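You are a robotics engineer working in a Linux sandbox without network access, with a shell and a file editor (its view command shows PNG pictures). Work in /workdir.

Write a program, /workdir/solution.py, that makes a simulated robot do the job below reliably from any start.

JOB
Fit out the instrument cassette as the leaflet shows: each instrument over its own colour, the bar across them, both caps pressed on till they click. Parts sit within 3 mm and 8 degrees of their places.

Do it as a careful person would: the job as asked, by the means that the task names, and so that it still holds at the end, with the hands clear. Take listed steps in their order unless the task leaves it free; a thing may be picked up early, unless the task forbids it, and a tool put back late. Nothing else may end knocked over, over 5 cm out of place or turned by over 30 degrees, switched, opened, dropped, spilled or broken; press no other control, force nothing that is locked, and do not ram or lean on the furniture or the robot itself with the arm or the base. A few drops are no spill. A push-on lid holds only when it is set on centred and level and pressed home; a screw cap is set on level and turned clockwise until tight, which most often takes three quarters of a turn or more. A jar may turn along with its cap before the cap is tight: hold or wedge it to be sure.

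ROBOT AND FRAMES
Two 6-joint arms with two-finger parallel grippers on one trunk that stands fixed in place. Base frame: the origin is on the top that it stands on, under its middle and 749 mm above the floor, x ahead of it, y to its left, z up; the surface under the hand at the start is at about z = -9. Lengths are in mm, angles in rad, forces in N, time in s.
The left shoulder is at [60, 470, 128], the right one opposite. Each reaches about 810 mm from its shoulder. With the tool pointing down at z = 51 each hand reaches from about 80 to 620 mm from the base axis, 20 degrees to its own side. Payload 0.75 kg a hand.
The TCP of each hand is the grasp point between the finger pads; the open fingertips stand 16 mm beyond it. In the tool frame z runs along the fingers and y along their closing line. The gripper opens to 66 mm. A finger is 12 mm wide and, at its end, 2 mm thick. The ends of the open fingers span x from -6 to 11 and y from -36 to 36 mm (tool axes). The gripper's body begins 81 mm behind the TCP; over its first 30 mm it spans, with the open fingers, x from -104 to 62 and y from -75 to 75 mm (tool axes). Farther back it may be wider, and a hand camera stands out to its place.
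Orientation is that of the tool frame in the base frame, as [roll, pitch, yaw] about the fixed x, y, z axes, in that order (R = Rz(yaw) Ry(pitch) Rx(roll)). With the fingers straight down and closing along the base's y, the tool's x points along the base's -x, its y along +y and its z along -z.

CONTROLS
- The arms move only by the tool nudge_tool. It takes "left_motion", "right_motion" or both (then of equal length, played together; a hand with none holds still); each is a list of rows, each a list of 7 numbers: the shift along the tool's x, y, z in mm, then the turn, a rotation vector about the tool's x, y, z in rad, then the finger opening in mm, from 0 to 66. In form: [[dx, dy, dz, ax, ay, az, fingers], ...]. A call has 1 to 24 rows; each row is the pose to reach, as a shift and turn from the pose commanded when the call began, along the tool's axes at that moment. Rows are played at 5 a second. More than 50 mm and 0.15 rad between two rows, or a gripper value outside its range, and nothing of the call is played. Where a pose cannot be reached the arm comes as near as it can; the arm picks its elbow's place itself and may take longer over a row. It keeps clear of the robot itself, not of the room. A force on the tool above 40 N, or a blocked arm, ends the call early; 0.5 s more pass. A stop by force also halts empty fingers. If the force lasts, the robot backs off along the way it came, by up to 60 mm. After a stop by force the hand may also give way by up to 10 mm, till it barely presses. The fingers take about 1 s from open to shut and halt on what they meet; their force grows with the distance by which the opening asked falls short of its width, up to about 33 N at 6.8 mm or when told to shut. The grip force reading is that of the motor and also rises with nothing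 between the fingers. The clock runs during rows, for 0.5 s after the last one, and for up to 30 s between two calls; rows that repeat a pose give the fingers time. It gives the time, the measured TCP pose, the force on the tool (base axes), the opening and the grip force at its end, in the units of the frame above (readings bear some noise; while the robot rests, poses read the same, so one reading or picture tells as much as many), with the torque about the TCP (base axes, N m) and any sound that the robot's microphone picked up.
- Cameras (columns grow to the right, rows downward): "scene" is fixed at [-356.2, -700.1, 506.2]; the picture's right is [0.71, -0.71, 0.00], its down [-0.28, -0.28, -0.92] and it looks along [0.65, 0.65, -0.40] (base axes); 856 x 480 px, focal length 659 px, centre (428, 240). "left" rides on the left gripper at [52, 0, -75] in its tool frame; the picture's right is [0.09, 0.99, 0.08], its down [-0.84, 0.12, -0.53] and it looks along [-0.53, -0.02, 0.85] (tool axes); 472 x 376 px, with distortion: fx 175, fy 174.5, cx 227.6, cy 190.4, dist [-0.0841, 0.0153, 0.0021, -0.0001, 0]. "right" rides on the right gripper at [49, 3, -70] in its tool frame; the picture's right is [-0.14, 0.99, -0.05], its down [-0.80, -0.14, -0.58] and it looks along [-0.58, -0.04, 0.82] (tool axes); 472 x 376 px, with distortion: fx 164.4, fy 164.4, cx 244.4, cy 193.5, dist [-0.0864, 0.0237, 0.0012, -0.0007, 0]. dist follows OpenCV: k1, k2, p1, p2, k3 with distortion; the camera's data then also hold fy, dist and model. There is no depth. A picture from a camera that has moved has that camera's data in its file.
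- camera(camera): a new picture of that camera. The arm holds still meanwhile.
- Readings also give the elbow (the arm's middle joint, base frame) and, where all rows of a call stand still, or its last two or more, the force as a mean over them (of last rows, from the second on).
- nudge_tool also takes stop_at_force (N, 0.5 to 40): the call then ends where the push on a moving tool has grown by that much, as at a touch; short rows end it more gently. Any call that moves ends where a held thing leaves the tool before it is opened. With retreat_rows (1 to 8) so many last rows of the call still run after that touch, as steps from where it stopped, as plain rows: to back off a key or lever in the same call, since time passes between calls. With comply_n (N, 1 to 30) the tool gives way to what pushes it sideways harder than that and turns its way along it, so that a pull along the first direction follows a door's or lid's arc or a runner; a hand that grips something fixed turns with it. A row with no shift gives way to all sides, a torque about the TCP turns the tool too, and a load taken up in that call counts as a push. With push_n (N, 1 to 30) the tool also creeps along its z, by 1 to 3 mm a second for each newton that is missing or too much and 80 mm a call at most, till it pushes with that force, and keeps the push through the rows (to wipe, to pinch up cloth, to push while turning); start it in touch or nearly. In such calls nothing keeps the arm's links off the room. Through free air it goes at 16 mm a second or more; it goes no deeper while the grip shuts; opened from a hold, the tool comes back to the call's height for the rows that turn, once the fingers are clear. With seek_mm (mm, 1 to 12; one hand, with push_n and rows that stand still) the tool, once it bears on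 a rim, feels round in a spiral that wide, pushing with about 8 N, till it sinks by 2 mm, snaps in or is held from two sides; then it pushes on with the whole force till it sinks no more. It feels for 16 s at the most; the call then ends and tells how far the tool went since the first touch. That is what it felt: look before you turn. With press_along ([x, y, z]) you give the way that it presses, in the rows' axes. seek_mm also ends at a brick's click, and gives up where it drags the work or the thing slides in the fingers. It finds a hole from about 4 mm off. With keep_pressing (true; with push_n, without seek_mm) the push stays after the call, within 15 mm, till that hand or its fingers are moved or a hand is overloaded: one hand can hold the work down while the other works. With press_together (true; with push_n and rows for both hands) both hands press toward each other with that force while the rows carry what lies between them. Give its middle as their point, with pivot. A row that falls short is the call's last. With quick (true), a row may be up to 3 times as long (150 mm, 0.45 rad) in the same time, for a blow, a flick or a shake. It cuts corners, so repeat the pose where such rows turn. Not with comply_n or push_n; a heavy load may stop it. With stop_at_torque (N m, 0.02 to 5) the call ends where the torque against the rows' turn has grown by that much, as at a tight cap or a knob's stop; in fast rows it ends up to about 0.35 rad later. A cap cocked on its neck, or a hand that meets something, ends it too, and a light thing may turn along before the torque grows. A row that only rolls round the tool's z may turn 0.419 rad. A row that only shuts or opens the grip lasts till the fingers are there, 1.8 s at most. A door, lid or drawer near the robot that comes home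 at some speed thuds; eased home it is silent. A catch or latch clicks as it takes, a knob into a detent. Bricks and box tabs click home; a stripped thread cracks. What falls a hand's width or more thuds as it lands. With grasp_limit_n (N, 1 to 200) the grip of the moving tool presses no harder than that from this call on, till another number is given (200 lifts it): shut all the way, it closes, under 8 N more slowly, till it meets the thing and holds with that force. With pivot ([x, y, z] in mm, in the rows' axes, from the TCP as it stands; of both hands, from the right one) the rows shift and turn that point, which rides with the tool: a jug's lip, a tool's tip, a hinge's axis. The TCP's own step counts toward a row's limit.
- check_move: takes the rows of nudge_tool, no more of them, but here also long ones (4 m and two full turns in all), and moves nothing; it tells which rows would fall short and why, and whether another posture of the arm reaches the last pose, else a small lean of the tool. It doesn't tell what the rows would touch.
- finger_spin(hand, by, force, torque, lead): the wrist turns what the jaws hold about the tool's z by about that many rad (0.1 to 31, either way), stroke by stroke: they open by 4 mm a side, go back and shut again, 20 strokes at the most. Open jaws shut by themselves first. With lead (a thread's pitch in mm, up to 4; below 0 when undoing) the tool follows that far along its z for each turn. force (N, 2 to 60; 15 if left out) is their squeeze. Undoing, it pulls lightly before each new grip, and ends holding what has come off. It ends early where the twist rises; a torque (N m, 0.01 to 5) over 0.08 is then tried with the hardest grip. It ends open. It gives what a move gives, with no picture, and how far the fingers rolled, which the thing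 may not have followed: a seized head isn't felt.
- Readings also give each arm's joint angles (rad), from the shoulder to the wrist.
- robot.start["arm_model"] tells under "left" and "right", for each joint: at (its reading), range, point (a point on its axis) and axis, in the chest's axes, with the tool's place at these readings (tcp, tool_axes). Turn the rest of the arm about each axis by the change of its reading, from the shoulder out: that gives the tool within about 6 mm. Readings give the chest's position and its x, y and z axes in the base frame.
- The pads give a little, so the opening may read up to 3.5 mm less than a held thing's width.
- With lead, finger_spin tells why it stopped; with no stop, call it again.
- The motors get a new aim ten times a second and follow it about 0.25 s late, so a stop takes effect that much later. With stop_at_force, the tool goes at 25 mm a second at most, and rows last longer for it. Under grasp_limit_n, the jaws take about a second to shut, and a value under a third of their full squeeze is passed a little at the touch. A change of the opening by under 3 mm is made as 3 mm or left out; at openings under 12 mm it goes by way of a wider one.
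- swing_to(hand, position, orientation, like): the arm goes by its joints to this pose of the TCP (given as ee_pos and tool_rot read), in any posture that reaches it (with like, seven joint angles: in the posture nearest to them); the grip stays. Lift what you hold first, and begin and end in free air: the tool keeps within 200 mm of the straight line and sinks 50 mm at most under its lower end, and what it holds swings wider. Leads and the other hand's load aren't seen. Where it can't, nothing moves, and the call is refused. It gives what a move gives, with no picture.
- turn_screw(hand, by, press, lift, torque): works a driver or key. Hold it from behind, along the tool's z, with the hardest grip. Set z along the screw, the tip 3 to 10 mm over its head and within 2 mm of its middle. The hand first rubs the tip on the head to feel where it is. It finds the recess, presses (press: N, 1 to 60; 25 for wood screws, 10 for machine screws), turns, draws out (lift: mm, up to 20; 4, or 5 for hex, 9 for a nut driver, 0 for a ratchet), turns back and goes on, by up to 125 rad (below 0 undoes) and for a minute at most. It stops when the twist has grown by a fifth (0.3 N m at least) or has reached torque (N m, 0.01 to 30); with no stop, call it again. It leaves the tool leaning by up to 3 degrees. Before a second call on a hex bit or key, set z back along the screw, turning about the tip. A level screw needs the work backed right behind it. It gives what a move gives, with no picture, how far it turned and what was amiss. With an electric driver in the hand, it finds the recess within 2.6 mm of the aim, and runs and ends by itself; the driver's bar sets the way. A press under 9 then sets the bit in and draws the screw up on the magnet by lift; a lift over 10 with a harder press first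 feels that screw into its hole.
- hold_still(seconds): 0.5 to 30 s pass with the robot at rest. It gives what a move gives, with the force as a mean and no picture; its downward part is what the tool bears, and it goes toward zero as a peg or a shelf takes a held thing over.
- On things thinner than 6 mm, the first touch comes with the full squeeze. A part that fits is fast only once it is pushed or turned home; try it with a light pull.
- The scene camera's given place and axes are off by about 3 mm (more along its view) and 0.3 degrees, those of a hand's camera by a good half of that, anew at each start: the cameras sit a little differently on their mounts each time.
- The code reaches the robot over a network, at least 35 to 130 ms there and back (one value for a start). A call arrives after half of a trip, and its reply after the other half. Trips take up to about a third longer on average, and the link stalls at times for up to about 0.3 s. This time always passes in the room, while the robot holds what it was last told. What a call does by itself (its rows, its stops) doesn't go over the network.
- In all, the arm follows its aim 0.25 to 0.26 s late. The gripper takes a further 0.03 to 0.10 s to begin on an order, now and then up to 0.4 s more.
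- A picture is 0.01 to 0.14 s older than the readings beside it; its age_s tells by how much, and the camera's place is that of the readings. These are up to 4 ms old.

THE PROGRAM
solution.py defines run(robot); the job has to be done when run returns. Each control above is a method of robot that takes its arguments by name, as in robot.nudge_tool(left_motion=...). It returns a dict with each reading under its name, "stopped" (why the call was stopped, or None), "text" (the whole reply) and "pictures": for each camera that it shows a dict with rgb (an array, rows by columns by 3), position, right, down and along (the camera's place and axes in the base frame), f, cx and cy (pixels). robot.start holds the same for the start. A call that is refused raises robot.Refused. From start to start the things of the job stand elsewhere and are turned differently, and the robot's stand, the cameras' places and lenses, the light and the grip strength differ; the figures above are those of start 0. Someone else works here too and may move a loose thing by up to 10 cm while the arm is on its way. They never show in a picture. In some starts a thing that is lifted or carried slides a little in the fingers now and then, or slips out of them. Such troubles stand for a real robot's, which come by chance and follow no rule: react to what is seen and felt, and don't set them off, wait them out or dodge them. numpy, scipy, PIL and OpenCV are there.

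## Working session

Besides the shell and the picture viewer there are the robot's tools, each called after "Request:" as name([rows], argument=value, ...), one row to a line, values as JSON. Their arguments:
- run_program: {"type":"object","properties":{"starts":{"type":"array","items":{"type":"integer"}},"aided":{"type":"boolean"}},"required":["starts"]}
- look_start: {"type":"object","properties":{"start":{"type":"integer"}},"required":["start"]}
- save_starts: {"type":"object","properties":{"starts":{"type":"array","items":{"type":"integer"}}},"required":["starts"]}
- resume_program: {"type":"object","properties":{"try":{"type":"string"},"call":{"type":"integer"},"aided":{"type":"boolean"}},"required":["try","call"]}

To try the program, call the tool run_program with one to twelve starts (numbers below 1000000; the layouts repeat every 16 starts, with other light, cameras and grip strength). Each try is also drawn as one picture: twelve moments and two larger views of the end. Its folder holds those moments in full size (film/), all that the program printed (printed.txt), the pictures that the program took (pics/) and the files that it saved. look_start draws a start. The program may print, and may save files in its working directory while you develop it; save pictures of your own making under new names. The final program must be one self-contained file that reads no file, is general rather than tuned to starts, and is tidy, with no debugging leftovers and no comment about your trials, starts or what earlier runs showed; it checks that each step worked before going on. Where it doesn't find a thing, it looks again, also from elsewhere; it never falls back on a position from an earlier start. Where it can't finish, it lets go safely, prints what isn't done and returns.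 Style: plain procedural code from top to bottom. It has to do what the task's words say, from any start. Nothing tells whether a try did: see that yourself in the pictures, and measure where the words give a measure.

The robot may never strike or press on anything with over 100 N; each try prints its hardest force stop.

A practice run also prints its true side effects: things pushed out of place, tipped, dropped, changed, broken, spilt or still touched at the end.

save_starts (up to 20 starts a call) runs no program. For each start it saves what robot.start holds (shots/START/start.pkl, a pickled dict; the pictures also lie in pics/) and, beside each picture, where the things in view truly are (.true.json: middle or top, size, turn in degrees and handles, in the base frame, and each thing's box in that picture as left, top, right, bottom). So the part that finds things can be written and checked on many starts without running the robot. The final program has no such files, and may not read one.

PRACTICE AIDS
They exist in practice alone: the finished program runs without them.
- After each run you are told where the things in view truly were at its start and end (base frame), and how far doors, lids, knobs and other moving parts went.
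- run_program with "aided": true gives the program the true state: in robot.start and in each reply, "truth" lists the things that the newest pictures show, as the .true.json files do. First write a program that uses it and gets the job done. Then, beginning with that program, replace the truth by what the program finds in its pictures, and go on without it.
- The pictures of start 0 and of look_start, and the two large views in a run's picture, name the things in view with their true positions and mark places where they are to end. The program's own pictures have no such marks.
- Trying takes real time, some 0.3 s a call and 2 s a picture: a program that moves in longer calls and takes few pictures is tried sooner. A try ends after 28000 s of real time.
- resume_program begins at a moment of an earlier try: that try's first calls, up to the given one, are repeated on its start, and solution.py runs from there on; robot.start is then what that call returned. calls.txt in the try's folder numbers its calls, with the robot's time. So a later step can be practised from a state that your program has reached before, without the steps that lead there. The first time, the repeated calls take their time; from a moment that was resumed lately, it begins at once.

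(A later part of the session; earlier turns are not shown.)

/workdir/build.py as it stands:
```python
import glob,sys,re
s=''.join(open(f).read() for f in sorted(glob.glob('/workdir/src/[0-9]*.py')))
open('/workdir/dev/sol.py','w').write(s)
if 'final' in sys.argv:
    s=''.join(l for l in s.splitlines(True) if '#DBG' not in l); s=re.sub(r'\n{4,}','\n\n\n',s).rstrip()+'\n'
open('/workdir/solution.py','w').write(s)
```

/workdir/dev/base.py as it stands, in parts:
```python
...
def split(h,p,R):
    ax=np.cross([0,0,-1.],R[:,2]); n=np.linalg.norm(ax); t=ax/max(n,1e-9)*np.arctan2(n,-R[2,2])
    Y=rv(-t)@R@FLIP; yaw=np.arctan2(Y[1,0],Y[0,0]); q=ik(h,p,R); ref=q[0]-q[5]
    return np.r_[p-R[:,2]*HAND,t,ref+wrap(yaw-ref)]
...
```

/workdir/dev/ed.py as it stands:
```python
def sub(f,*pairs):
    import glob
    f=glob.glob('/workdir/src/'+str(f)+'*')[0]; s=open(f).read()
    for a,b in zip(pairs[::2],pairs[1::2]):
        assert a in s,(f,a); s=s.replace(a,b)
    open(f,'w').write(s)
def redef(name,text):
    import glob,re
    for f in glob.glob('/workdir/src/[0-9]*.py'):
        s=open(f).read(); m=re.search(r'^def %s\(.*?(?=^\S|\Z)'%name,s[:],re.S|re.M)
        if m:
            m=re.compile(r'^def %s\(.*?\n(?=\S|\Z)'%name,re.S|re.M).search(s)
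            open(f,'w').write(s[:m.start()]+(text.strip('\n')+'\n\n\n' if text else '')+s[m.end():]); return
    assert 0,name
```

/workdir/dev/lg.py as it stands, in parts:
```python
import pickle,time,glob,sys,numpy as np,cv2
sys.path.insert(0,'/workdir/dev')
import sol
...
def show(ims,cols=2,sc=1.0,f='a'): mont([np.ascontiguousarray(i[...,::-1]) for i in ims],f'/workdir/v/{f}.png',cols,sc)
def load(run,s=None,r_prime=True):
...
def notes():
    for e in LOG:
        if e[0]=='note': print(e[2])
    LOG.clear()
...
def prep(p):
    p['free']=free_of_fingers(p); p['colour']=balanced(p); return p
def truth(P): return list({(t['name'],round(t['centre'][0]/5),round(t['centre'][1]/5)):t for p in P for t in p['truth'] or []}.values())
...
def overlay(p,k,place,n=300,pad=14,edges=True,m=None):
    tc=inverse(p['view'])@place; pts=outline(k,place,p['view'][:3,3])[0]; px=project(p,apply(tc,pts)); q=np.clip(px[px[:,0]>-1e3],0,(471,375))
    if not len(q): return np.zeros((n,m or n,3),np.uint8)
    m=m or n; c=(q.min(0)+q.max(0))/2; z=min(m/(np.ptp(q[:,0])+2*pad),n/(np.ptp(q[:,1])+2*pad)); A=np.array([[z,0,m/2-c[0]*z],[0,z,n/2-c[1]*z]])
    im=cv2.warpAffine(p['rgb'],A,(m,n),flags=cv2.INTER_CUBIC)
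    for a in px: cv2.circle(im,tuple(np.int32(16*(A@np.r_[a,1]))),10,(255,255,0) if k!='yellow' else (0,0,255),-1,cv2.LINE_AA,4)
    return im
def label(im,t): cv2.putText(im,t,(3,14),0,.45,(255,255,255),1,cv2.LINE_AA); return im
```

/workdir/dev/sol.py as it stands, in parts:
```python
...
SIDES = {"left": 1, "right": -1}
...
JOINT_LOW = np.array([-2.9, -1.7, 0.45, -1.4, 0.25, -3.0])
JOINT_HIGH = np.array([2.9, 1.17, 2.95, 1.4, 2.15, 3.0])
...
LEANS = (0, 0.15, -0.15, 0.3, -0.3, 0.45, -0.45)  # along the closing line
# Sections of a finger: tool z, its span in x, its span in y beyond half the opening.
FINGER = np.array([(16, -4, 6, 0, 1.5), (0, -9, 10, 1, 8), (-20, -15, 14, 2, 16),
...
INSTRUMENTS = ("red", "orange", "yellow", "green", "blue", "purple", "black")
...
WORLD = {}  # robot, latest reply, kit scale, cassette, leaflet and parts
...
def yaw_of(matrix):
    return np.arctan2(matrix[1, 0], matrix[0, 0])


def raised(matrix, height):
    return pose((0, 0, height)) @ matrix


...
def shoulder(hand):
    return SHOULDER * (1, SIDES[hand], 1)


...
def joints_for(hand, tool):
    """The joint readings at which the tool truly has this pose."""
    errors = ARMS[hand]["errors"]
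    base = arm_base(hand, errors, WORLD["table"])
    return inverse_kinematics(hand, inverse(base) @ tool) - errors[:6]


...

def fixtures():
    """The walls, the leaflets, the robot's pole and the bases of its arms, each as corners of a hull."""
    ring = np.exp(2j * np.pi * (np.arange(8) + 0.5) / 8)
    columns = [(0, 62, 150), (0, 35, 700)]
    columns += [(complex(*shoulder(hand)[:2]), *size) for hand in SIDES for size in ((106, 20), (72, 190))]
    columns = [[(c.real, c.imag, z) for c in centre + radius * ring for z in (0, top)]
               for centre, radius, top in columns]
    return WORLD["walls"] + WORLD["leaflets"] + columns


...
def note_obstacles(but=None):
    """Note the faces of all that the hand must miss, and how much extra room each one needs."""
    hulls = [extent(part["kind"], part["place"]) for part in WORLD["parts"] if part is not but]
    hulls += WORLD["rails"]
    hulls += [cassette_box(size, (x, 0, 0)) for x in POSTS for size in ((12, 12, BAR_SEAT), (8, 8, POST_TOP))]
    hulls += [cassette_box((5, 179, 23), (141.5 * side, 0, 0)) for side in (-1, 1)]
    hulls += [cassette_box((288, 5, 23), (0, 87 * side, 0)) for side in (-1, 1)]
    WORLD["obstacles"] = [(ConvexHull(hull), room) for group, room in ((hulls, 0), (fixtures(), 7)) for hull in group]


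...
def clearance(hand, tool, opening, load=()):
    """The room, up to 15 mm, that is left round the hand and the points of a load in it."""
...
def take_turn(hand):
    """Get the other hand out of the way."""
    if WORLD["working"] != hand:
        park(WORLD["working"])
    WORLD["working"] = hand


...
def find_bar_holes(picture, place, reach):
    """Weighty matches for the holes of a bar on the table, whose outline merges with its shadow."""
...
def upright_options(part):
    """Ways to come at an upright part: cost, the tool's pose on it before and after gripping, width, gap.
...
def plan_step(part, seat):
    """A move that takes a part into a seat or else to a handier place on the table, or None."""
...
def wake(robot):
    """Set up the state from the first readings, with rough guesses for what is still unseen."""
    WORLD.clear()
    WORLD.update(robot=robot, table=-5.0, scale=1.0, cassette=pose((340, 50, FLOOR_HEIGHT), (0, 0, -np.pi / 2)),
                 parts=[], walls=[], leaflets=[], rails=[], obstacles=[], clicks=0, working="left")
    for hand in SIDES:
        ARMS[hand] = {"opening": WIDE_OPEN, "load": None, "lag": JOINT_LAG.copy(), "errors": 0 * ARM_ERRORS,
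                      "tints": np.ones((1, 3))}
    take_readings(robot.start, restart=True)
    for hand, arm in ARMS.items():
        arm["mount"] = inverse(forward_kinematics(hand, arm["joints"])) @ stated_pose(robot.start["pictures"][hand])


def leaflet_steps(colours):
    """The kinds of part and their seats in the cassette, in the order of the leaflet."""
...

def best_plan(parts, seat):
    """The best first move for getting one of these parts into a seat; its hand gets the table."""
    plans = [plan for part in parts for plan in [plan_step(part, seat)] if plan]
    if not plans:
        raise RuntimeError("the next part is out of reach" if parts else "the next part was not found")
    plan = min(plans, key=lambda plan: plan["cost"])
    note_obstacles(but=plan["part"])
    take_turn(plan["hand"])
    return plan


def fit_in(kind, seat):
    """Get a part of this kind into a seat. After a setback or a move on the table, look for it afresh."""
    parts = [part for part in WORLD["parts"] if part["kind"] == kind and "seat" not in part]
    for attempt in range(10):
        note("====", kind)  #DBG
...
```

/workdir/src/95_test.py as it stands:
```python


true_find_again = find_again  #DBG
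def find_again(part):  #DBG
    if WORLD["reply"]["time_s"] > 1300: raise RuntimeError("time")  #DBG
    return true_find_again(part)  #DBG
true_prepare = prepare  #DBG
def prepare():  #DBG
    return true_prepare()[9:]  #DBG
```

```bash
cd /workdir && cat > dev/s1.py <<'E'
from lg import *
L,P=load(37,89)
W=[pickle.loads(e[1]) for e in L if e[0]=='world'][0]; WORLD.update(W)
print(np.array(WORLD['walls'])[:,[0,2,4,6],:2])
print(np.array(WORLD['leaflets']))
d=[p for p in WORLD['parts'] if p['kind']=='dispenser'][0]
f=[e for e in L if e[0]=='fit' and e[4]=='lies']
d['place']=f[0][3]; print(d['place'], yaw_of(d['place']))
seat=[s for k,s in leaflet_steps(INSTRUMENTS) if k=='dispenser'][0]
t=time.time(); pl=plan_step(d,seat); print(pl and {k:pl[k] for k in ('hand','cost')}, time.time()-t)
rows=[]
for o in upright_options(d):
    pick=d['place']@o['approach']
    for h in ['right']:
        j=np.array([joints_for(h, raised(pick, z)) for z in (0, 60)]); m=np.minimum(j - JOINT_LOW, JOINT_HIGH - j)
        c=clearance(h,pick,o['width']+7)
        rows.append((m.min(),m.min(0).argmin(),c,WORLD['tight'],pick[:3,2],pick[:3,0]))
rows.sort(key=lambda r:-r[0])
for r in rows[:30]: print(r)
print([ (t['name'],t['centre'],t['size']) for t in truth(P) if 'leaf' in t['name'] or 'disp' in t['name']])
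E
cd dev && python3 s1.py; cat ../runs/037_start89/printed.txt | tail -5
```

```text
[[[ -617.91   701.91]
  [ -362.61  2685.55]
  [ 1365.73   446.61]
  [ 1621.03  2430.25]]

 [[  557.31  -975.83]
  [  812.61  1007.81]
  [ 2540.95 -1231.13]
  [ 2796.25   752.51]]]
[[[ 489.45 -272.07    0.  ]
  [ 789.45 -272.07    0.  ]
  [ 665.02 -272.07  300.  ]
  [ 965.02 -272.07  300.  ]
  [ 553.84  233.75    0.  ]
  [ 853.84  233.75    0.  ]
  [ 729.41  233.75  300.  ]
  [1029.41  233.75  300.  ]]]
[[   0.79   -0.61   -0.    594.16]
 [   0.61    0.79   -0.   -283.32]
 [   0.     -0.      1.      0.26]
 [   0.      0.      0.      1.  ]] 0.6609186190299644
None 3.843309164047241
(np.float64(0.544417166196269), np.int64(1), np.float64(-25.071850055858988), '[ 489 -272    0 1029  233  300]351/350/455', array([ 0.23,  0.4 , -0.89]), array([ 0.66, -0.73, -0.15]))
(np.float64(0.544417166196269), np.int64(1), np.float64(-37.84071235921681), '[  557 -1231  -500  2796  1007  1500]400/350/455', array([ 0.23,  0.4 , -0.89]), array([-0.66,  0.73,  0.15]))
(np.float64(0.5372864924786976), np.int64(1), np.float64(-54.086173945104065), '[ 489 -272    0 1029  233  300]400/350/455', array([ 0.26,  0.2 , -0.95]), array([-0.75, -0.58, -0.32]))
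(np.float64(0.5340845897227176), np.int64(4), np.float64(-42.89311088745495), '[ 489 -272    0 1029  233  300]351/350/455', array([ 0.33,  0.05, -0.94]), array([ 0.57, -0.81,  0.16]))
(np.float64(0.5340845897227176), np.int64(4), np.float64(-42.89311088745495), '[ 489 -272    0 1029  233  300]379/350/455', array([ 0.33,  0.05, -0.94]), array([-0.57,  0.81, -0.16]))
(np.float64(0.5302029942607769), np.int64(1), np.float64(-51.48419052329939), '[ 489 -272    0 1029  233  300]287/350/455', array([ 0.54, -0.3 , -0.79]), array([ 0.37, -0.75,  0.54]))
(np.float64(0.5302029942607769), np.int64(1), np.float64(-49.222276532577325), '[ 489 -272    0 1029  233  300]301/350/455', array([ 0.54, -0.3 , -0.79]), array([-0.37,  0.75, -0.54]))
(np.float64(0.5229358171534317), np.int64(1), np.float64(-47.80326529185504), '[ 489 -272    0 1029  233  300]351/350/455', array([ 0.23,  0.18, -0.96]), array([ 0.61, -0.79,  0.  ]))
(np.float64(0.5229358171534317), np.int64(1), np.float64(-47.80326529185504), '[ 489 -272    0 1029  233  300]379/350/455', array([ 0.23,  0.18, -0.96]), array([-0.61,  0.79, -0.  ]))
(np.float64(0.5195493785417429), np.int64(4), np.float64(-47.29420136689305), '[ 489 -272    0 1029  233  300]369/350/455', array([ 0.49, -0.2 , -0.85]), array([-0.44,  0.79, -0.43]))
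(np.float64(0.5195493785417428), np.int64(4), np.float64(-47.29420136689305), '[ 489 -272    0 1029  233  300]361/350/455', array([ 0.49, -0.2 , -0.85]), array([ 0.44, -0.79,  0.43]))
(np.float64(0.5178826574399101), np.int64(1), np.float64(-40.84515576277647), '[  557 -1231  -500  2796  1007  1500]394/350/455', array([ 0.2 ,  0.49, -0.85]), array([-0.79, -0.44, -0.43]))
(np.float64(0.5178826574399101), np.int64(1), np.float64(-16.326350507739903), '[  557 -1231  -500  2796  1007  1500]379/350/455', array([ 0.2 ,  0.49, -0.85]), array([0.79, 0.44, 0.43]))
(np.float64(0.5154424428037162), np.int64(1), np.float64(-42.52309732802996), '[  557 -1231  -500  2796  1007  1500]394/350/455', array([ 0.23,  0.63, -0.74]), array([-0.8 , -0.31, -0.51]))
(np.float64(0.5154424428037162), np.int64(1), np.float64(-13.441102162533298), '[  557 -1231  -500  2796  1007  1500]379/350/455', array([ 0.23,  0.63, -0.74]), array([0.8 , 0.31, 0.51]))
(np.float64(0.5019681076080337), np.int64(4), np.float64(-46.97019168639349), '[ 489 -272    0 1029  233  300]361/350/455', array([ 0.42, -0.08, -0.9 ]), array([ 0.51, -0.81,  0.31]))
(np.float64(0.5019681076080337), np.int64(4), np.float64(-46.97019168639349), '[ 489 -272    0 1029  233  300]369/350/455', array([ 0.42, -0.08, -0.9 ]), array([-0.51,  0.81, -0.31]))
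(np.float64(0.4990016133476751), np.int64(1), np.float64(-67.93224861130778), '[ 489 -272    0 1029  233  300]394/350/455', array([ 0.4 , -0.23, -0.89]), array([-0.73, -0.66, -0.15]))
(np.float64(0.49687207440841574), np.int64(1), np.float64(-44.57408101176452), '[ 489 -272    0 1029  233  300]400/350/455', array([ 0.17,  0.31, -0.94]), array([-0.78, -0.54, -0.32]))
(np.float64(0.4931007894886482), np.int64(1), np.float64(-67.76839637586068), '[ 489 -272    0 1029  233  300]397/350/455', array([ 0.31, -0.13, -0.94]), array([-0.75, -0.64, -0.16]))
(np.float64(0.4891576887871424), np.int64(4), np.float64(-56.35820260278439), '[ 489 -272    0 1029  233  300]397/350/455', array([ 0.34,  0.09, -0.94]), array([-0.72, -0.62, -0.32]))
(np.float64(0.4865596776822544), np.int64(4), np.float64(-31.423724401098895), '[ 489 -272    0 1029  233  300]400/350/455', array([ 0.28,  0.38, -0.88]), array([-0.75, -0.49, -0.45]))
(np.float64(0.4865596776822543), np.int64(4), np.float64(-15.912684981157895), '[ 489 -272    0 1029  233  300]313/350/455', array([ 0.28,  0.38, -0.88]), array([0.75, 0.49, 0.45]))
(np.float64(0.47515359391720813), np.int64(1), np.float64(-55.80508840703132), '[ 489 -272    0 1029  233  300]361/350/455', array([ 0.31, -0.17, -0.94]), array([ 0.54, -0.78,  0.32]))
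(np.float64(0.47515359391720813), np.int64(1), np.float64(-55.80508840703132), '[ 489 -272    0 1029  233  300]369/350/455', array([ 0.31, -0.17, -0.94]), array([-0.54,  0.78, -0.32]))
(np.float64(0.4729618926772542), np.int64(1), np.float64(-20.69624990989712), '[  557 -1231  -500  2796  1007  1500]371/350/455', array([ 0.13,  0.51, -0.85]), array([ 0.69, -0.66, -0.29]))
(np.float64(0.4729618926772542), np.int64(1), np.float64(-52.76078751476723), '[  557 -1231  -500  2796  1007  1500]400/350/455', array([ 0.13,  0.51, -0.85]), array([-0.69,  0.66,  0.29]))
(np.float64(0.47214595780332735), np.int64(1), np.float64(-68.90861663184182), '[ 489 -272    0 1029  233  300]397/350/455', array([ 0.22, -0.01, -0.97]), array([-0.76, -0.62, -0.17]))
(np.float64(0.4718351219803695), np.int64(1), np.float64(-60.65053123930949), '[ 489 -272    0 1029  233  300]361/350/455', array([ 0.38, -0.28, -0.88]), array([ 0.49, -0.75,  0.45]))
(np.float64(0.4718351219803695), np.int64(1), np.float64(-60.65053123930949), '[ 489 -272    0 1029  233  300]369/350/455', array([ 0.38, -0.28, -0.88]), array([-0.49,  0.75, -0.45]))
[('pellet dispenser', [509.0, -291.0, 14.0], [26.0, 26.0, 32.0]), ('pellet dispenser', [599.0, -275.0, 14.0], [26.0, 26.0, 32.0]), ('cassette leaflet', [632.0, -16.0, 140.0], [449.0, 206.0, 284.0])]
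  File "solution.py", line 1811, in best_plan
    raise RuntimeError("the next part is out of reach" if parts else "the next part was not found")
RuntimeError: the next part is out of reach

Stopped, as the next part is out of reach. Not fitted: dispenser, bur holder, pot, bar, cap, cap.
```

```bash
cd /workdir && cp -r src dev/src_037 && mv src/95_test.py dev/95_test.py && cat > /tmp/e.py <<'E'
import sys; sys.path.insert(0,'/workdir/dev')
from ed import *
sub('50','''def fixtures():
    """The walls, the leaflets, the robot's pole and the bases of its arms, each as corners of a hull."""
    ring = np.exp(2j * np.pi * (np.arange(8) + 0.5) / 8)
    columns = [(0, 62, 150), (0, 35, 700)]
    columns += [(complex(*shoulder(hand)[:2]), *size) for hand in SIDES for size in ((106, 20), (72, 190))]
    columns = [[(c.real, c.imag, z) for c in centre + radius * ring for z in (0, top)]
               for centre, radius, top in columns]
    return WORLD["walls"] + WORLD["leaflets"] + columns
''','''def robot_columns():
    """The robot's pole and the bases of its arms, each as corners of a hull."""
    ring = np.exp(2j * np.pi * (np.arange(8) + 0.5) / 8)
    columns = [(0, 62, 150), (0, 35, 700)]
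    columns += [(complex(*shoulder(hand)[:2]), *size) for hand in SIDES for size in ((106, 20), (72, 190))]
    return [[(c.real, c.imag, z) for c in centre + radius * ring for z in (0, top)] for centre, radius, top in columns]


def fixtures():
    return WORLD["walls"] + WORLD["leaflets"] + robot_columns()
''',
'''    WORLD["obstacles"] = [(ConvexHull(hull), room) for group, room in ((hulls, 0), (fixtures(), 7)) for hull in group]
''','''    groups = (hulls, 0), (robot_columns(), 7), (WORLD["walls"] + WORLD["leaflets"], WORLD["berth"])
    WORLD["obstacles"] = [(ConvexHull(hull), room) for group, room in groups for hull in group]
''')
redef('best_plan','''def best_plan(parts, seat):
    """The best first move for getting one of these parts into a seat; its hand gets the table.

    The margins in the hulls of walls and leaflets are drawn on only where there is no other way.
    """
    for berth in BERTHS:
        WORLD["berth"] = berth
        plans = [plan for part in parts for plan in [plan_step(part, seat)] if plan]
        if plans:
            plan = min(plans, key=lambda plan: plan["cost"])
            note_obstacles(but=plan["part"])
            take_turn(plan["hand"])
            return plan
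    raise RuntimeError("the next part is out of reach" if parts else "the next part was not found")
''')
sub('90','''parts=[], walls=[], leaflets=[], rails=[], obstacles=[], clicks=0, working="left")''','''parts=[], walls=[], leaflets=[], rails=[], obstacles=[], berth=BERTHS[0], clicks=0, working="left")''')
sub('00','''# Sections of a finger:''','''BERTHS = (7, -4, -15)  # the room left to the hulls of walls and leaflets, from the usual to the least
# Sections of a finger:''')
E
python3 /tmp/e.py && python3 build.py && cat > dev/s1.py <<'E'
from lg import *
L,P=load(37,89)
W=[pickle.loads(e[1]) for e in L if e[0]=='world'][0]; WORLD.update(W)
d=[p for p in WORLD['parts'] if p['kind']=='dispenser'][0]
f=[e for e in L if e[0]=='fit' and e[4]=='lies']
d['place']=f[0][3]
seat=[s for k,s in leaflet_steps(INSTRUMENTS) if k=='dispenser'][0]
for b in BERTHS:
    WORLD['berth']=b
    t=time.time(); pl=plan_step(d,seat); print(b,pl and {k:pl.get(k) for k in ('hand','cost','way')}, pl and (d['place']@pl['approach'])[:3], time.time()-t)
E
cd dev && python3 s1.py
```

```text
7 None None 3.7668256759643555
-4 {'hand': 'right', 'cost': np.float64(16.992379000227825), 'way': None} [[   0.75    0.59    0.3   589.42]
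 [   0.37   -0.75    0.54 -291.95]
 [   0.54   -0.3    -0.79   30.97]] 0.48679494857788086
-15 {'hand': 'right', 'cost': np.float64(6.262234432368428), 'way': None} [[   0.75    0.61    0.28  589.75]
 [   0.49   -0.78    0.38 -289.45]
 [   0.45   -0.15   -0.88   30.26]] 0.21661686897277832
```

```bash
cd /workdir && for d in runs/03[3467]_*; do echo -n "$d: "; awk '/==== bar/{f=1} /==== cap/{f=0} f' $d/notes.txt | grep -E " (over|near|held|hop|SETBACK|down)" | awk '{ if ($2=="hop") h++; else if ($2=="over"||$2=="near") printf "%s %s %s %s %s| ", $2,$4,$5,$6,$NF; else if ($2=="SETBACK") printf "SETBACK(%d) ",h } END {print "hops",h}'; done; cat src/55_outline.py
```

```text
runs/033_start34: over [ 0.83 -0.12 0.97| near [-0.09 0.4 -0.13] 0.85| hops 1
runs/033_start36: over [-0.48 -0.12 0.28] 0.97| near [0.07 0.4 0.3 0.86| hops 1
runs/033_start37: over [ 0.19 -1.19 0.97| near [-0.48 0.36 -0.04] 0.94| SETBACK(0) over [ 0.49 -0.29 0.93| near [ 0.25 -0.21 0.82| hops 1
runs/033_start39: over [-0.26 0.11 -0.11] 0.73| near [-3.45 0.13 0.02] 0.67| hops 10
runs/033_start40: over [-1.1 -1.67 -0.29] 0.76| near [ 0.42 0.42 0.7| hops 1
runs/033_start42: over [-0.69 0.23 0.07] 0.98| near [ 0.41 -0.24 0.95| hops 1
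runs/033_start44: over [ 0.04 -0.09 0.74| near [-2.58 -1. 0.08] 0.74| SETBACK(0) over [ 0.04 -0.02 0.76| near [ 0.75 -0.38 0.76| hops 1
runs/033_start46: over [ 2.41 0.95 0.93| near [-1.05 0.48 0.05] 0.92| hops 1
runs/033_start48: over [-0.82 -1.91 -0.3 0.88| near [ 1.23 0.19 0.46| hops 1
runs/033_start51: over [-0.82 0.28 -0.13] 0.97| near [-0.21 0.25 0.01] 0.97| hops 1
runs/033_start57: over [-0.36 -0.34 -0.25] 0.85| near [ 0.09 0.07 0.76| hops 1
runs/033_start65: over [0.91 0.67 0.06] 0.89| near [ 0.08 0.49 0.83| hops 1
runs/034_start54: over [ 0.17 0.01 0.96| near [-0.72 -0.31 0.51] 0.78| hops 1
runs/034_start59: over [ 0.29 -0.34 0.92| near [-0.9 0.47 -0.01] 0.87| SETBACK(12) over [-0.06 0.05 -0.05] 0.64| SETBACK(12) over [-0.58 -0.31 -0.05] 0.66| SETBACK(12) over [ 0.29 -0.24 0.67| SETBACK(12) over [-0.15 -0.29 -0.05] 0.65| SETBACK(12) over [-0.23 -0.29 -0.07] 0.67| SETBACK(12) over [-0.26 -0.29 -0.05] 0.66| SETBACK(12) over [-0.2 -0.6 -0.07] 0.66| SETBACK(12) over [-0.18 -0.24 -0.05] 0.66| SETBACK(12) over [ 0.06 -0.28 0.66| SETBACK(12) hops 12
runs/034_start61: over [-1.62 -0.85 -0.23] 0.77| near [ 0.39 0.81 0.67| hops 1
runs/034_start63: over [ 0.97 0.21 0.87| near [ 0.17 -0.11 0.86| hops 1
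runs/034_start66: over [ 0.21 -0.23 0.99| near [-0.75 0.17 0.04] 0.84| hops 1
runs/034_start69: over [ 3.84 2.35 0.83| near [-0.61 0.27 -0.28] 0.64| hops 1
runs/034_start70: over [-0.32 0.19 0.05] 0.93| near [-0.14 0.33 0.22] 0.81| SETBACK(0) over [ 0.89 0.27 0.96| near [ 0.02 0.17 0.92| hops 1
runs/034_start71: over [-0.12 -0.6 -0.14] 0.72| near [-1.36 0.43 -0.01] 0.67| hops 5
runs/034_start72: over [-1.14 -2.76 -0.42] 0.88| near [ 0.82 1.12 0.54| hops 1
runs/034_start79: over [ 0.51 -0.14 0.94| near [-0.41 0.28 -0.19] 0.79| hops 1
runs/036_start67: hops 
runs/036_start73: over [-0.05 0.28 -0.17] 0.94| near [ 0.09 0.19 0.71| hops 1
runs/036_start75: over [ 0.3 -0.85 0.98| near [-0.65 0.22 -0.04] 0.98| hops 4
runs/036_start76: over [-0.6 -0.89 -0.24] 0.83| near [ 0.28 1.2 0.67| hops 1
runs/037_start61: over [-1.34 -0.94 -0.29] 0.79| near [-5.08 -0.25 0.03] 0.79| SETBACK(12) over [ 0.01 -0.17 0.77| near [-0.66 0.12 0.18] 0.75| hops 13
runs/037_start66: over [ 0.26 -0.05 0.99| near [-0.07 0.21 0.12] 0.99| hops 1
runs/037_start67: over [ 0.28 -0.32 0.98| near [-0.74 0.23 0.12] 0.99| hops 1
runs/037_start73: over [ 0.27 -0.29 0.95| near [ 0.5 0.4 0.78| hops 1
runs/037_start75: over [ 1.27 -0.16 0.97| near [ 0.02 -0.08 0.91| hops 2
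runs/037_start76: over [-0.3 -0.59 -0.21] 0.84| near [ 0.34 1.03 0.67| hops 1
runs/037_start89: hops 
runs/037_start91: over [ 0.94 -0.44 0.87| near [-0.25 0.11 -0.19] 0.71| hops 1
# ---------------------------------------------------------------- measuring a part

def size_of(kind):
    return np.multiply(KINDS[kind].size, WORLD["scale"])


def middle_of(kind, place):
    return apply(place, size_of(kind) * (0, 0, 0.5))


def circle(radius, x=0, z=0):
    """Points on a level circle round (x, 0, z)."""
    ring = radius * np.exp(2j * np.pi * np.arange(24) / 24)
    return np.c_[x + ring.real, ring.imag, np.full(24, z)]


def shape_of(kind):
    """The corners of a part's convex pieces, and those of the rims that show on its top."""
    size, rims = KINDS[kind].size, []
    if kind in INSTRUMENTS:
        sections = (-54, 2.5), (-47, 5.5), (47, 5.5), (54, 2.5)
        solids = [np.vstack([circle(radius, 5.5, x)[:, ::-1] for x, radius in sections])]
    elif kind == "comb":
        teeth = [(x, 13, 8) for x in TEETH] + [(x, 7.8, 3) for x in (-88.4, 88.4)]
        solids = [box((*size[:2], 9.3))] + [
            np.vstack([box((foot, size[1], 17), (x, 0, 0)), box((top, *size[1:]), (x, 0, 0))])
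            for x, foot, top in teeth]
    elif kind == "pot":
        solids, rims = [np.vstack([circle(14, z=0.5), circle(14, z=32)])], [circle(11.5, z=size[2])]
    elif kind == "cap":
        solids, rims = [np.vstack([circle(9.8), circle(9.6, z=size[2])])], [circle(9.5, z=size[2])]
    elif kind == "dispenser":
        solids, rims = [box(size)], [box(size)[1::2], circle(7.5, z=size[2])]
    else:
        solids, rims = [box(size)], [circle(4.3, x, size[2]) for x in (-104, 104) if kind == "bar"]
    return [[corners * WORLD["scale"] for corners in group] for group in (solids, rims)]


def outline(kind, place, eye):
    """Points on a part's edges as seen from eye, the edges' directions, and which are on rims."""
    def shadow(points):
        offsets = apply(place, points) - eye
        return offsets[:, :2] @ (1, 1j) * (place[2, 3] - eye[2]) / np.minimum(offsets[:, 2], -1)

    solids, rims = shape_of(kind)
    rims = [rim for rim in rims if apply(inverse(place), eye)[2] > rim[0, 2] + 30]
    borders, points, directions = [], [], []
    for corners in solids + rims:
        flat = shadow(corners)
        border = corners[cv2.convexHull(np.float32([flat.real, flat.imag]).T, returnPoints=False)[:, 0]]
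        sides = np.roll(border, -1, axis=0) - border
        starts = np.r_[0, np.cumsum(abs(shadow(border + sides) - shadow(border)))]
        spots = np.interp(np.arange(0.7, starts[-1], max(1.5, starts[-1] / 400)), starts, range(len(starts)))
        index = spots.astype(int)
        directions.append(sides[index] / length(sides[index])[:, None])
        points.append(border[index] + sides[index] * (spots - index)[:, None])
        borders.append(shadow(border))
    on_rim = np.concatenate([np.full(len(group), i >= len(solids)) for i, group in enumerate(points)])
    points, directions = np.vstack(points), np.vstack(directions)
    outside = shadow(points) - 0.8j * np.exp(1j * np.angle(shadow(points + directions) - shadow(points)))
    shows = np.ones(len(points), bool)
    for border in borders[:len(solids)]:
        shows &= np.any(((outside[:, None] - border) * (np.roll(border, -1) - border).conj()).imag < 0, axis=1)
    shows |= on_rim
    return points[shows], directions[shows], on_rim[shows]


def find_edges(picture, kind, place, reach, floor):
    """For the points on a part's edges that are in view above floor, the best match in reach."""
    to_camera = inverse(picture["view"]) @ place
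    points, directions, on_rim = outline(kind, place, picture["view"][:3, 3])
    pixels = project(picture, apply(to_camera, points))
    normals = (project(picture, apply(to_camera, points + 0.1 * directions)) - pixels)[:, ::-1] * (-1, 1)
    normals /= length(normals)[:, None] + 1e-9
    span = np.maximum(reach * picture["f"] / length(apply(to_camera, points)), 1.5)[:, None]
    steps = np.arange(-np.ceil(span.max()) - 1.5, np.ceil(span.max()) + 2, 0.5)
    lines = pixels[:, None] + normals[:, None] * steps[:, None]
    colours, free = sample(picture["colour"], lines), sample(picture["free"], lines) > 0.9

    # Coloured and grey parts stand out in a known way. At rims and round white parts any change counts.
    profile = colours @ KINDS[kind].contrast - 5 * (kind in GREY) * np.maximum(np.ptp(colours, axis=2), 0.1)
    shades = np.log(np.maximum(colours, 0) + 0.2) @ SHADES
    any_change = on_rim[:, None] | (kind in WHITE)
    drop = np.where(any_change, length(shades[:, :-3] - shades[:, 3:]), profile[:, :-3] - profile[:, 3:])
    drop, steps = drop * (free[:, :-3] & free[:, 3:]), steps[:-3] + 0.75
    best = (drop / (1 + (steps / span) ** 4))[:, 1:-1].argmax(1) + 1
    before, peak, after = (drop[np.arange(len(best)), best + i] for i in (-1, 0, 1))
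    offsets = steps[best] + np.clip(0.25 * (after - before) / (abs(2 * peak - before - after) + 1e-9), -0.5, 0.5)
    seen = np.all(free[:, len(steps) // 2 - 1:len(steps) // 2 + 4], axis=1) & (points[:, 2] > floor)
    seen &= ~on_rim | (reach <= 3)
    return {"picture": picture, "points": points[seen], "normals": normals[seen], "strength": peak[seen],
            "pixels": (pixels + normals * offsets[:, None])[seen], "at_end": abs(directions[seen, 0]) < 0.95}


def find_bar_holes(picture, place, reach):
    """Weighty matches for the holes of a bar on the table, whose outline merges with its shadow."""
    span, inner = np.arange(-reach - 11, reach + 11, 0.25), np.s_[32:-32, 32:-32]
    for hole in np.multiply(MARKS["bar"], [(1, 1, 1), (-1, 1, 1)]) * WORLD["scale"]:
        pixels = pixels_of(picture, hole + np.dstack(np.meshgrid(span, span, 0)), place)
        light = log_light(picture, pixels)
        dark = (cv2.GaussianBlur(light, (0, 0), 16) - cv2.GaussianBlur(light, (0, 0), 8))[inner]
        whole = cv2.erode(sample(picture["free"], pixels), np.ones((37, 37)))[inner] > 0.9
        if whole.flat[dark.argmax()]:
            yield {"picture": picture, "points": np.tile(hole, (200, 1)), "normals": np.tile(np.eye(2), (100, 1)),
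                   "strength": np.full(200, 0.8 * dark.max()), "at_end": np.ones(200, bool),
                   "pixels": pixels[inner].reshape(-1, 2)[dark.argmax()]}


def fit_part(pictures, kind, place, spread, reaches=(6, 3, 1.5), frame=None, floor=-1):
    """Fit a part's pose, free by spread about a frame (a level one by default), to its edges.

    Returns the pose and its support: the share of the edges in view that show sharply.
    """
    frame = levelled(place) if frame is None else frame
    offset, x = inverse(frame) @ place, np.zeros(7)
    for reach in reaches:
        edges = [find_edges(picture, kind, place, reach, floor) for picture in pictures]
        if kind == "bar" and upright(place) and abs(place[2, 3]) < 1:
            edges += [hole for picture in pictures for hole in find_bar_holes(picture, place, reach)]
        weights = np.clip(np.concatenate([edge["strength"] for edge in edges]) / SHARP_EDGE, 0.01, 1)
        if len(weights) < 12:
            return place, 0

        def misfit(x):
            moved, misses = frame @ pose(x[:3], x[3:6]) @ offset, []
            for edge in edges:
                pixels = pixels_of(edge["picture"], edge["points"], moved)
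                misses.append(((pixels - edge["pixels"]) * edge["normals"]).sum(1) + x[6])
            return np.concatenate(misses) * weights / 0.4

        x = solve(misfit, np.r_[spread, 0.1] + 1e-6, 3, x)
        place = frame @ pose(x[:3], x[3:6]) @ offset
    sharp = weights ** 2 * (abs(misfit(x)) < 2.2 * weights)
    at_end = np.concatenate([edge["at_end"] for edge in edges])
    WORLD["edges"] = edges, x, misfit(x)  #DBG
    return place, np.mean([sharp[group].sum() / (group.sum() + 1) for group in (at_end, ~at_end)])
```

```bash
cd /workdir/dev && cat > s2.py <<'E'
from lg import *
ims=[]
for r,s in ((33,39),(37,61),(34,71)):
    L,P=load(r,s)
    for e in [e for e in L if e[0]=='fit' and e[2]=='bar' and e[4] in('over','near','held')][:3]:
        p=prep(P[e[1]]); ims.append(label(overlay(p,'bar',e[3],n=380,m=470),'%d/%d %s'%(r,s,e[4])))
        print(r,s,e[4],[ (h['points'][0,0].round(),round(h['strength'][0],2)) for h in find_bar_holes(p,e[3],1.5)])
show(ims,3)
E
python3 s2.py
```

```text
33 39 over [(np.float64(107.0), np.float32(0.16)), (np.float64(-107.0), np.float32(0.28))]
33 39 near [(np.float64(107.0), np.float32(0.16)), (np.float64(-107.0), np.float32(0.39))]
33 39 held [(np.float64(107.0), np.float32(0.1)), (np.float64(-107.0), np.float32(0.13))]
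37 61 over [(np.float64(103.0), np.float32(0.32)), (np.float64(-103.0), np.float32(0.3))]
37 61 near [(np.float64(103.0), np.float32(0.27))]
37 61 held [(np.float64(103.0), np.float32(0.29))]
34 71 over [(np.float64(107.0), np.float32(0.15)), (np.float64(-107.0), np.float32(0.29))]
34 71 near [(np.float64(107.0), np.float32(0.15))]
34 71 held [(np.float64(107.0), np.float32(0.11))]
```

View /workdir/v/a.png

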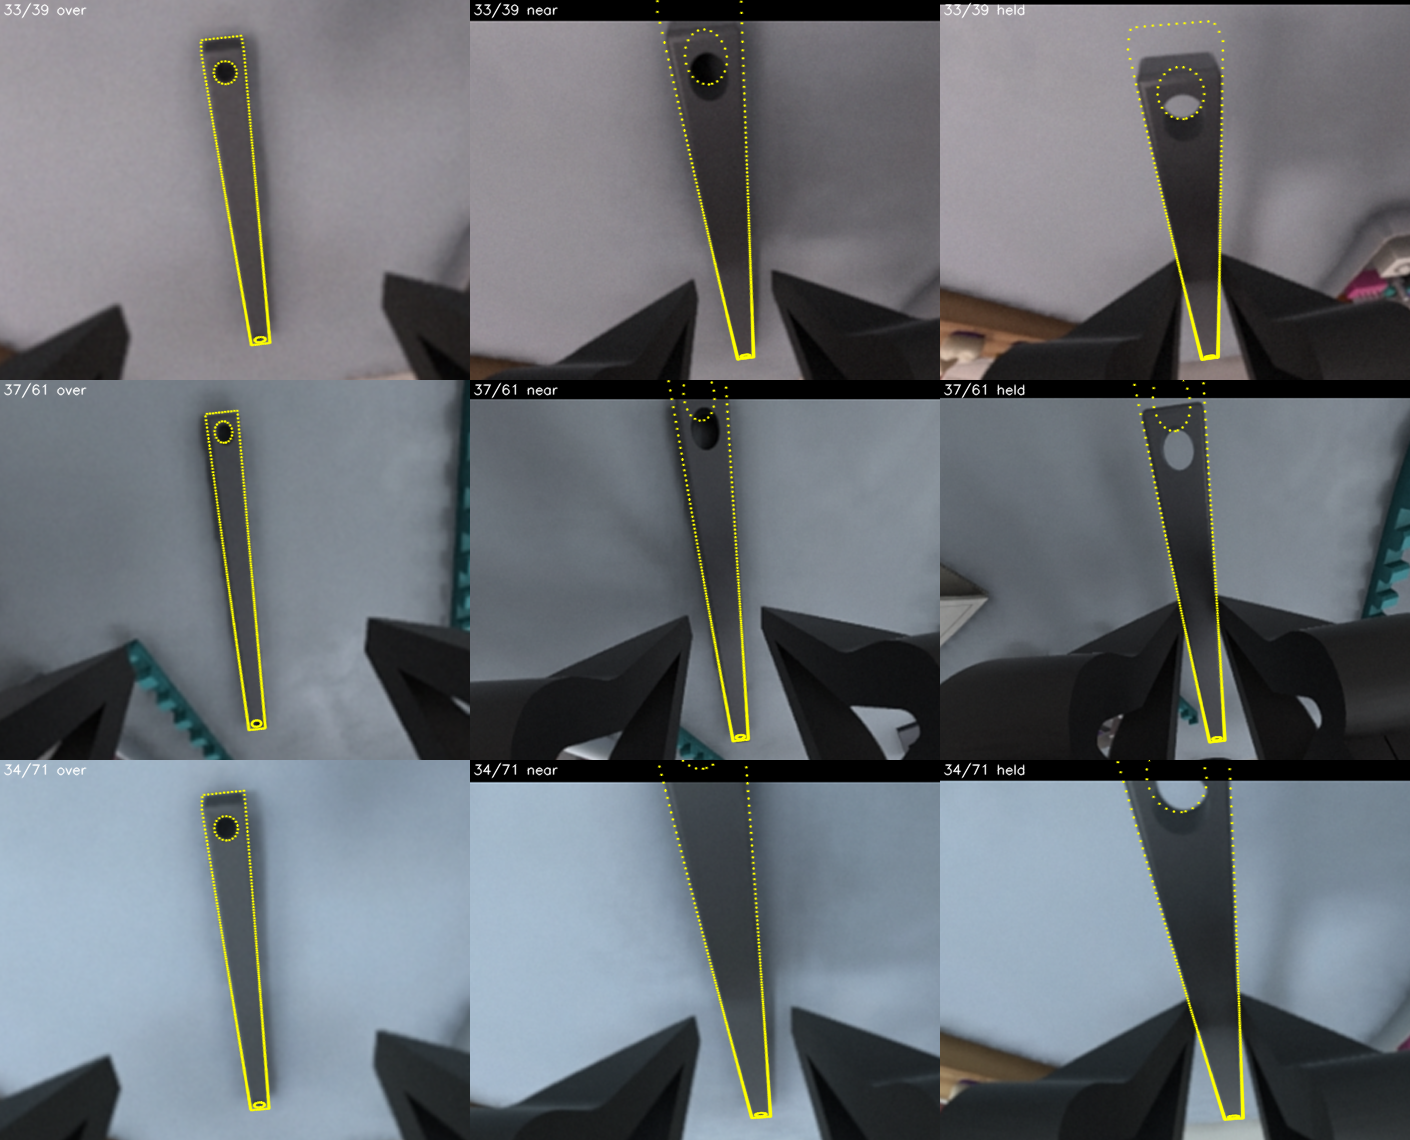

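```bash
cd /workdir && cat > dev/s3.py <<'E'
import glob,re,numpy as np,collections
R=collections.defaultdict(list); H=collections.defaultdict(list)
for f in sorted(glob.glob('/workdir/runs/03[3467]_*/notes.txt')):
    k=None; first=False
    for l in open(f):
        w=l.split()
        if len(w)<2: continue
        if w[1]=='====': k=' '.join(w[2:]); k='instr' if k in "red orange yellow green blue purple black".split() else k
        if w[1]=='near':
            v=[float(x) for x in re.findall(r'-?\d+\.\d*',l)]
            if v[3]>0.5: R[k].append(v); first=True
        if w[1]=='held' and first:
            v=[float(x) for x in re.findall(r'-?\d+\.\d*',l)]; H[k].append(v); first=False
np.set_printoptions(precision=2,suppress=True,linewidth=170)
for k,v in R.items():
    v=np.array(v); print(k,len(v),'near x',np.percentile(v[:,0],[0,5,25,50,75,95,100]), 'held x',np.percentile(np.array(H[k])[:,0],[0,5,25,50,75,95,100]))
E
python3 dev/s3.py
```

```text
comb 54 near x [-0.78 -0.68 -0.34 -0.08  0.2   0.38  0.58] held x [-1.15 -0.65 -0.28 -0.02  0.27  0.43  0.67]
instr 175 near x [-0.84 -0.37 -0.15  0.03  0.23  0.42  0.68] held x [-0.96 -0.42 -0.18  0.08  0.26  0.48  0.76]
dispenser 32 near x [-0.63 -0.44  0.03  0.2   0.39  0.66  1.35] held x [-1.63 -1.26 -0.66 -0.34  0.08  0.48  1.64]
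bur holder 36 near x [-1.39 -1.26 -0.87 -0.47 -0.14  0.62  1.13] held x [-1.98 -1.59 -1.29 -1.14 -0.73  0.27  0.43]
pot 33 near x [-0.4  -0.31 -0.17 -0.05  0.19  0.4   0.41] held x [-0.35 -0.33 -0.11  0.26  0.57  1.49  1.9 ]
bar 35 near x [-5.08 -2.84 -0.69 -0.09  0.21  0.57  0.82] held x [-1.61 -1.26 -0.69 -0.46  0.05  1.12  1.69]
cap 64 near x [-0.88 -0.45 -0.24 -0.03  0.2   0.49  0.73] held x [-3.31 -2.47 -1.78 -1.13 -0.17  0.    0.25]
```

```bash
cd /workdir/dev && cat > s4.py <<'E'
from lg import *
import re,os
for d in sorted(glob.glob('/workdir/runs/03[3467]_*')):
    r,s=map(int,re.findall(r'(\d+)_start(\d+)',d)[0])
    T=open(d+'/notes.txt').read()
    if '==== bar' not in T: continue
    T=T[T.rindex('==== bar'):]; T=T[:T.index('==== cap')] if '==== cap' in T else T
    g=lambda key:[[float(x) for x in re.findall(r'-?\d+\.\d*',l)] for l in T.split('\n') if ' %s '%key in l]
    if not g('near') or not g('down'): continue
    pl=g('plan')[0]
    print(r,s,'gripx %5.0f toolx %5.2f pitch %5.2f'%(pl[1],pl[7],pl[4]),'near(toolx) %5.2f'%(g('near')[0][0]*np.sign(pl[7])),'held',np.array([h[0] for h in g('held')]),'hops',len(g('hop')),'down',np.array(g('down')[-1][:6]))
E
python3 s4.py
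```

```text
33 34 gripx   -44 toolx -0.95 pitch  0.32 near(toolx)  0.09 held [ 0.37 -0.03 -0.11 -1.26] hops 1 down [ 0.66 -0.2   0.29  0.66 -0.34  0.86]
33 36 gripx   -68 toolx -0.99 pitch  0.17 near(toolx) -0.07 held [-1.61  0.14  0.04  0.13] hops 1 down [ 0.74 -0.11  0.64  0.74  0.45  0.34]
33 37 gripx    44 toolx  0.95 pitch -0.32 near(toolx)  0.25 held [-0.51  0.09 -0.16 -1.67] hops 1 down [-1.57  1.67  3.56 -1.58 -0.    3.58]
33 39 gripx   -46 toolx -0.89 pitch  0.45 near(toolx)  3.45 held [ 0.95  0.36  0.33  0.45  0.43 -0.37  0.01  0.19] hops 10 down [-4.33 -0.59  1.7  -4.33 -0.95  1.17]
33 40 gripx   -42 toolx -0.99 pitch  0.17 near(toolx) -0.42 held [-0.62 -0.21  0.05 -0.96] hops 1 down [ 0.27 -0.04  0.49  0.27  0.59  0.2 ]
33 42 gripx   -42 toolx -0.99 pitch  0.17 near(toolx) -0.41 held [ 0.35 -0.51 -0.27 -0.21] hops 1 down [ 0.39 -0.3   0.22  0.39  0.42 -0.02]
33 44 gripx    42 toolx  0.99 pitch -0.17 near(toolx)  0.75 held [-0.61 -0.14 -0.24 -0.24] hops 1 down [-0.14  0.25  0.55 -0.14  0.03  0.74]
33 46 gripx   -46 toolx -0.89 pitch  0.45 near(toolx)  1.05 held [-1.13 -0.23 -0.17  0.17] hops 1 down [0.49 0.16 0.67 0.49 0.55 1.64]
33 48 gripx   -42 toolx -0.99 pitch  0.17 near(toolx) -1.23 held [-0.24  0.1  -0.09 -1.01] hops 1 down [ 0.27 -0.65  0.27  0.26  0.67  1.45]
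33 51 gripx   -44 toolx -0.95 pitch  0.32 near(toolx)  0.21 held [-0.18 -0.56 -0.72 -1.5 ] hops 1 down [ 0.53  0.48  0.36  0.52 -0.35  1.18]
33 57 gripx   -42 toolx -0.99 pitch  0.17 near(toolx) -0.09 held [ 0.27  0.09  0.33 -0.34] hops 1 down [ 0.57 -0.32 -0.06  0.56 -0.1  -1.39]
33 65 gripx   -44 toolx -0.95 pitch  0.32 near(toolx) -0.08 held [-0.53  0.02 -0.25 -0.68] hops 1 down [ 0.61 -0.53  3.94  0.6  -1.52  3.08]
34 54 gripx   -44 toolx -0.95 pitch  0.32 near(toolx)  0.72 held [-0.75 -0.14 -0.1  -1.21] hops 1 down [ 0.38 -0.06 -0.33  0.37 -0.46  0.5 ]
34 61 gripx   -42 toolx -0.99 pitch  0.17 near(toolx) -0.39 held [-0.91  0.04  0.02  0.71] hops 1 down [ 1.16 -0.29  0.59  1.16  0.46 -0.13]
34 63 gripx   -44 toolx -0.95 pitch  0.32 near(toolx) -0.17 held [-0.46  0.06  0.37 -0.45] hops 1 down [ 0.42 -0.32 -0.9   0.42  0.17 -0.19]
34 66 gripx   -44 toolx -0.95 pitch  0.32 near(toolx)  0.75 held [-0.42 -0.08 -0.09 -0.66] hops 1 down [ 1.    0.04  0.41  1.    0.39 -0.15]
34 69 gripx   -44 toolx -0.95 pitch  0.32 near(toolx)  0.61 held [-0.85 -0.12 -0.08 -0.82] hops 1 down [ 0.99 -0.28  0.84  0.99  0.15  1.51]
34 70 gripx    44 toolx  0.95 pitch -0.32 near(toolx)  0.02 held [-0.67  0.17 -0.17 -0.  ] hops 1 down [-1.01  1.15  0.81 -1.02  0.24 -0.22]
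34 71 gripx   -46 toolx -0.89 pitch  0.45 near(toolx)  1.36 held [ 1.69  0.42  0.64 -0.12  0.14  0.41 -0.06  0.92] hops 5 down [-3.91 -0.15  1.72 -3.91  0.16  1.49]
34 72 gripx   -42 toolx -0.99 pitch  0.17 near(toolx) -0.82 held [-1.41  0.11  0.38 -0.18] hops 1 down [ 0.1  -0.12  5.71  0.04 -0.7   0.87]
34 79 gripx   -44 toolx -0.95 pitch  0.32 near(toolx)  0.41 held [-1.02 -0.09 -0.01 -0.28] hops 1 down [ 0.76 -0.41 -0.01  0.76 -0.74  0.17]
36 73 gripx   -42 toolx -0.99 pitch  0.17 near(toolx) -0.09 held [-0.51 -0.23  0.12 -0.18] hops 1 down [ 0.6  -0.41  0.35  0.59  0.75  0.81]
36 75 gripx   -44 toolx -0.95 pitch  0.32 near(toolx)  0.65 held [-0.08  0.18 -0.09  0.01 -1.3 ] hops 4 down [-0.79 -0.16  0.06 -0.8   1.26  0.16]
36 76 gripx   -42 toolx -0.99 pitch  0.17 near(toolx) -0.28 held [-0.5   1.03  0.68 -1.45] hops 1 down [-0.2   0.45  0.5  -0.2   1.38 -0.11]
37 61 gripx    42 toolx  0.99 pitch -0.17 near(toolx) -0.66 held [ 0.13 -0.07 -0.16 -0.08] hops 1 down [-0.83 -0.41  1.08 -0.83  0.51  0.54]
37 66 gripx   -44 toolx -0.95 pitch  0.32 near(toolx)  0.07 held [-0.23  0.15  0.16 -0.01] hops 1 down [ 1.14 -0.77 -0.52  1.14 -0.22 -0.77]
37 67 gripx   -44 toolx -0.95 pitch  0.32 near(toolx)  0.74 held [ 0.33 -0.28 -0.09 -2.35] hops 1 down [ 2.1  -0.13  0.59  2.09  0.02  2.73]
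37 73 gripx   -42 toolx -0.99 pitch  0.17 near(toolx) -0.50 held [-0.13 -0.43 -0.35 -0.53] hops 1 down [ 0.92  0.    0.73  0.92  1.1  -0.15]
37 75 gripx    44 toolx  0.95 pitch -0.32 near(toolx)  0.02 held [ 0.02  0.32  0.15 -0.09] hops 2 down [0.44 0.64 1.86 0.44 0.52 1.25]
37 76 gripx   -42 toolx -0.99 pitch  0.17 near(toolx) -0.34 held [-0.17  0.38  0.45 -0.53] hops 1 down [ 0.71  0.13 -0.5   0.71  0.25 -0.21]
37 91 gripx    44 toolx  0.95 pitch -0.32 near(toolx) -0.25 held [-0.47 -0.12  0.09 -0.7 ] hops 1 down [-0.76 -0.13  2.51 -0.77  0.3   1.12]
```

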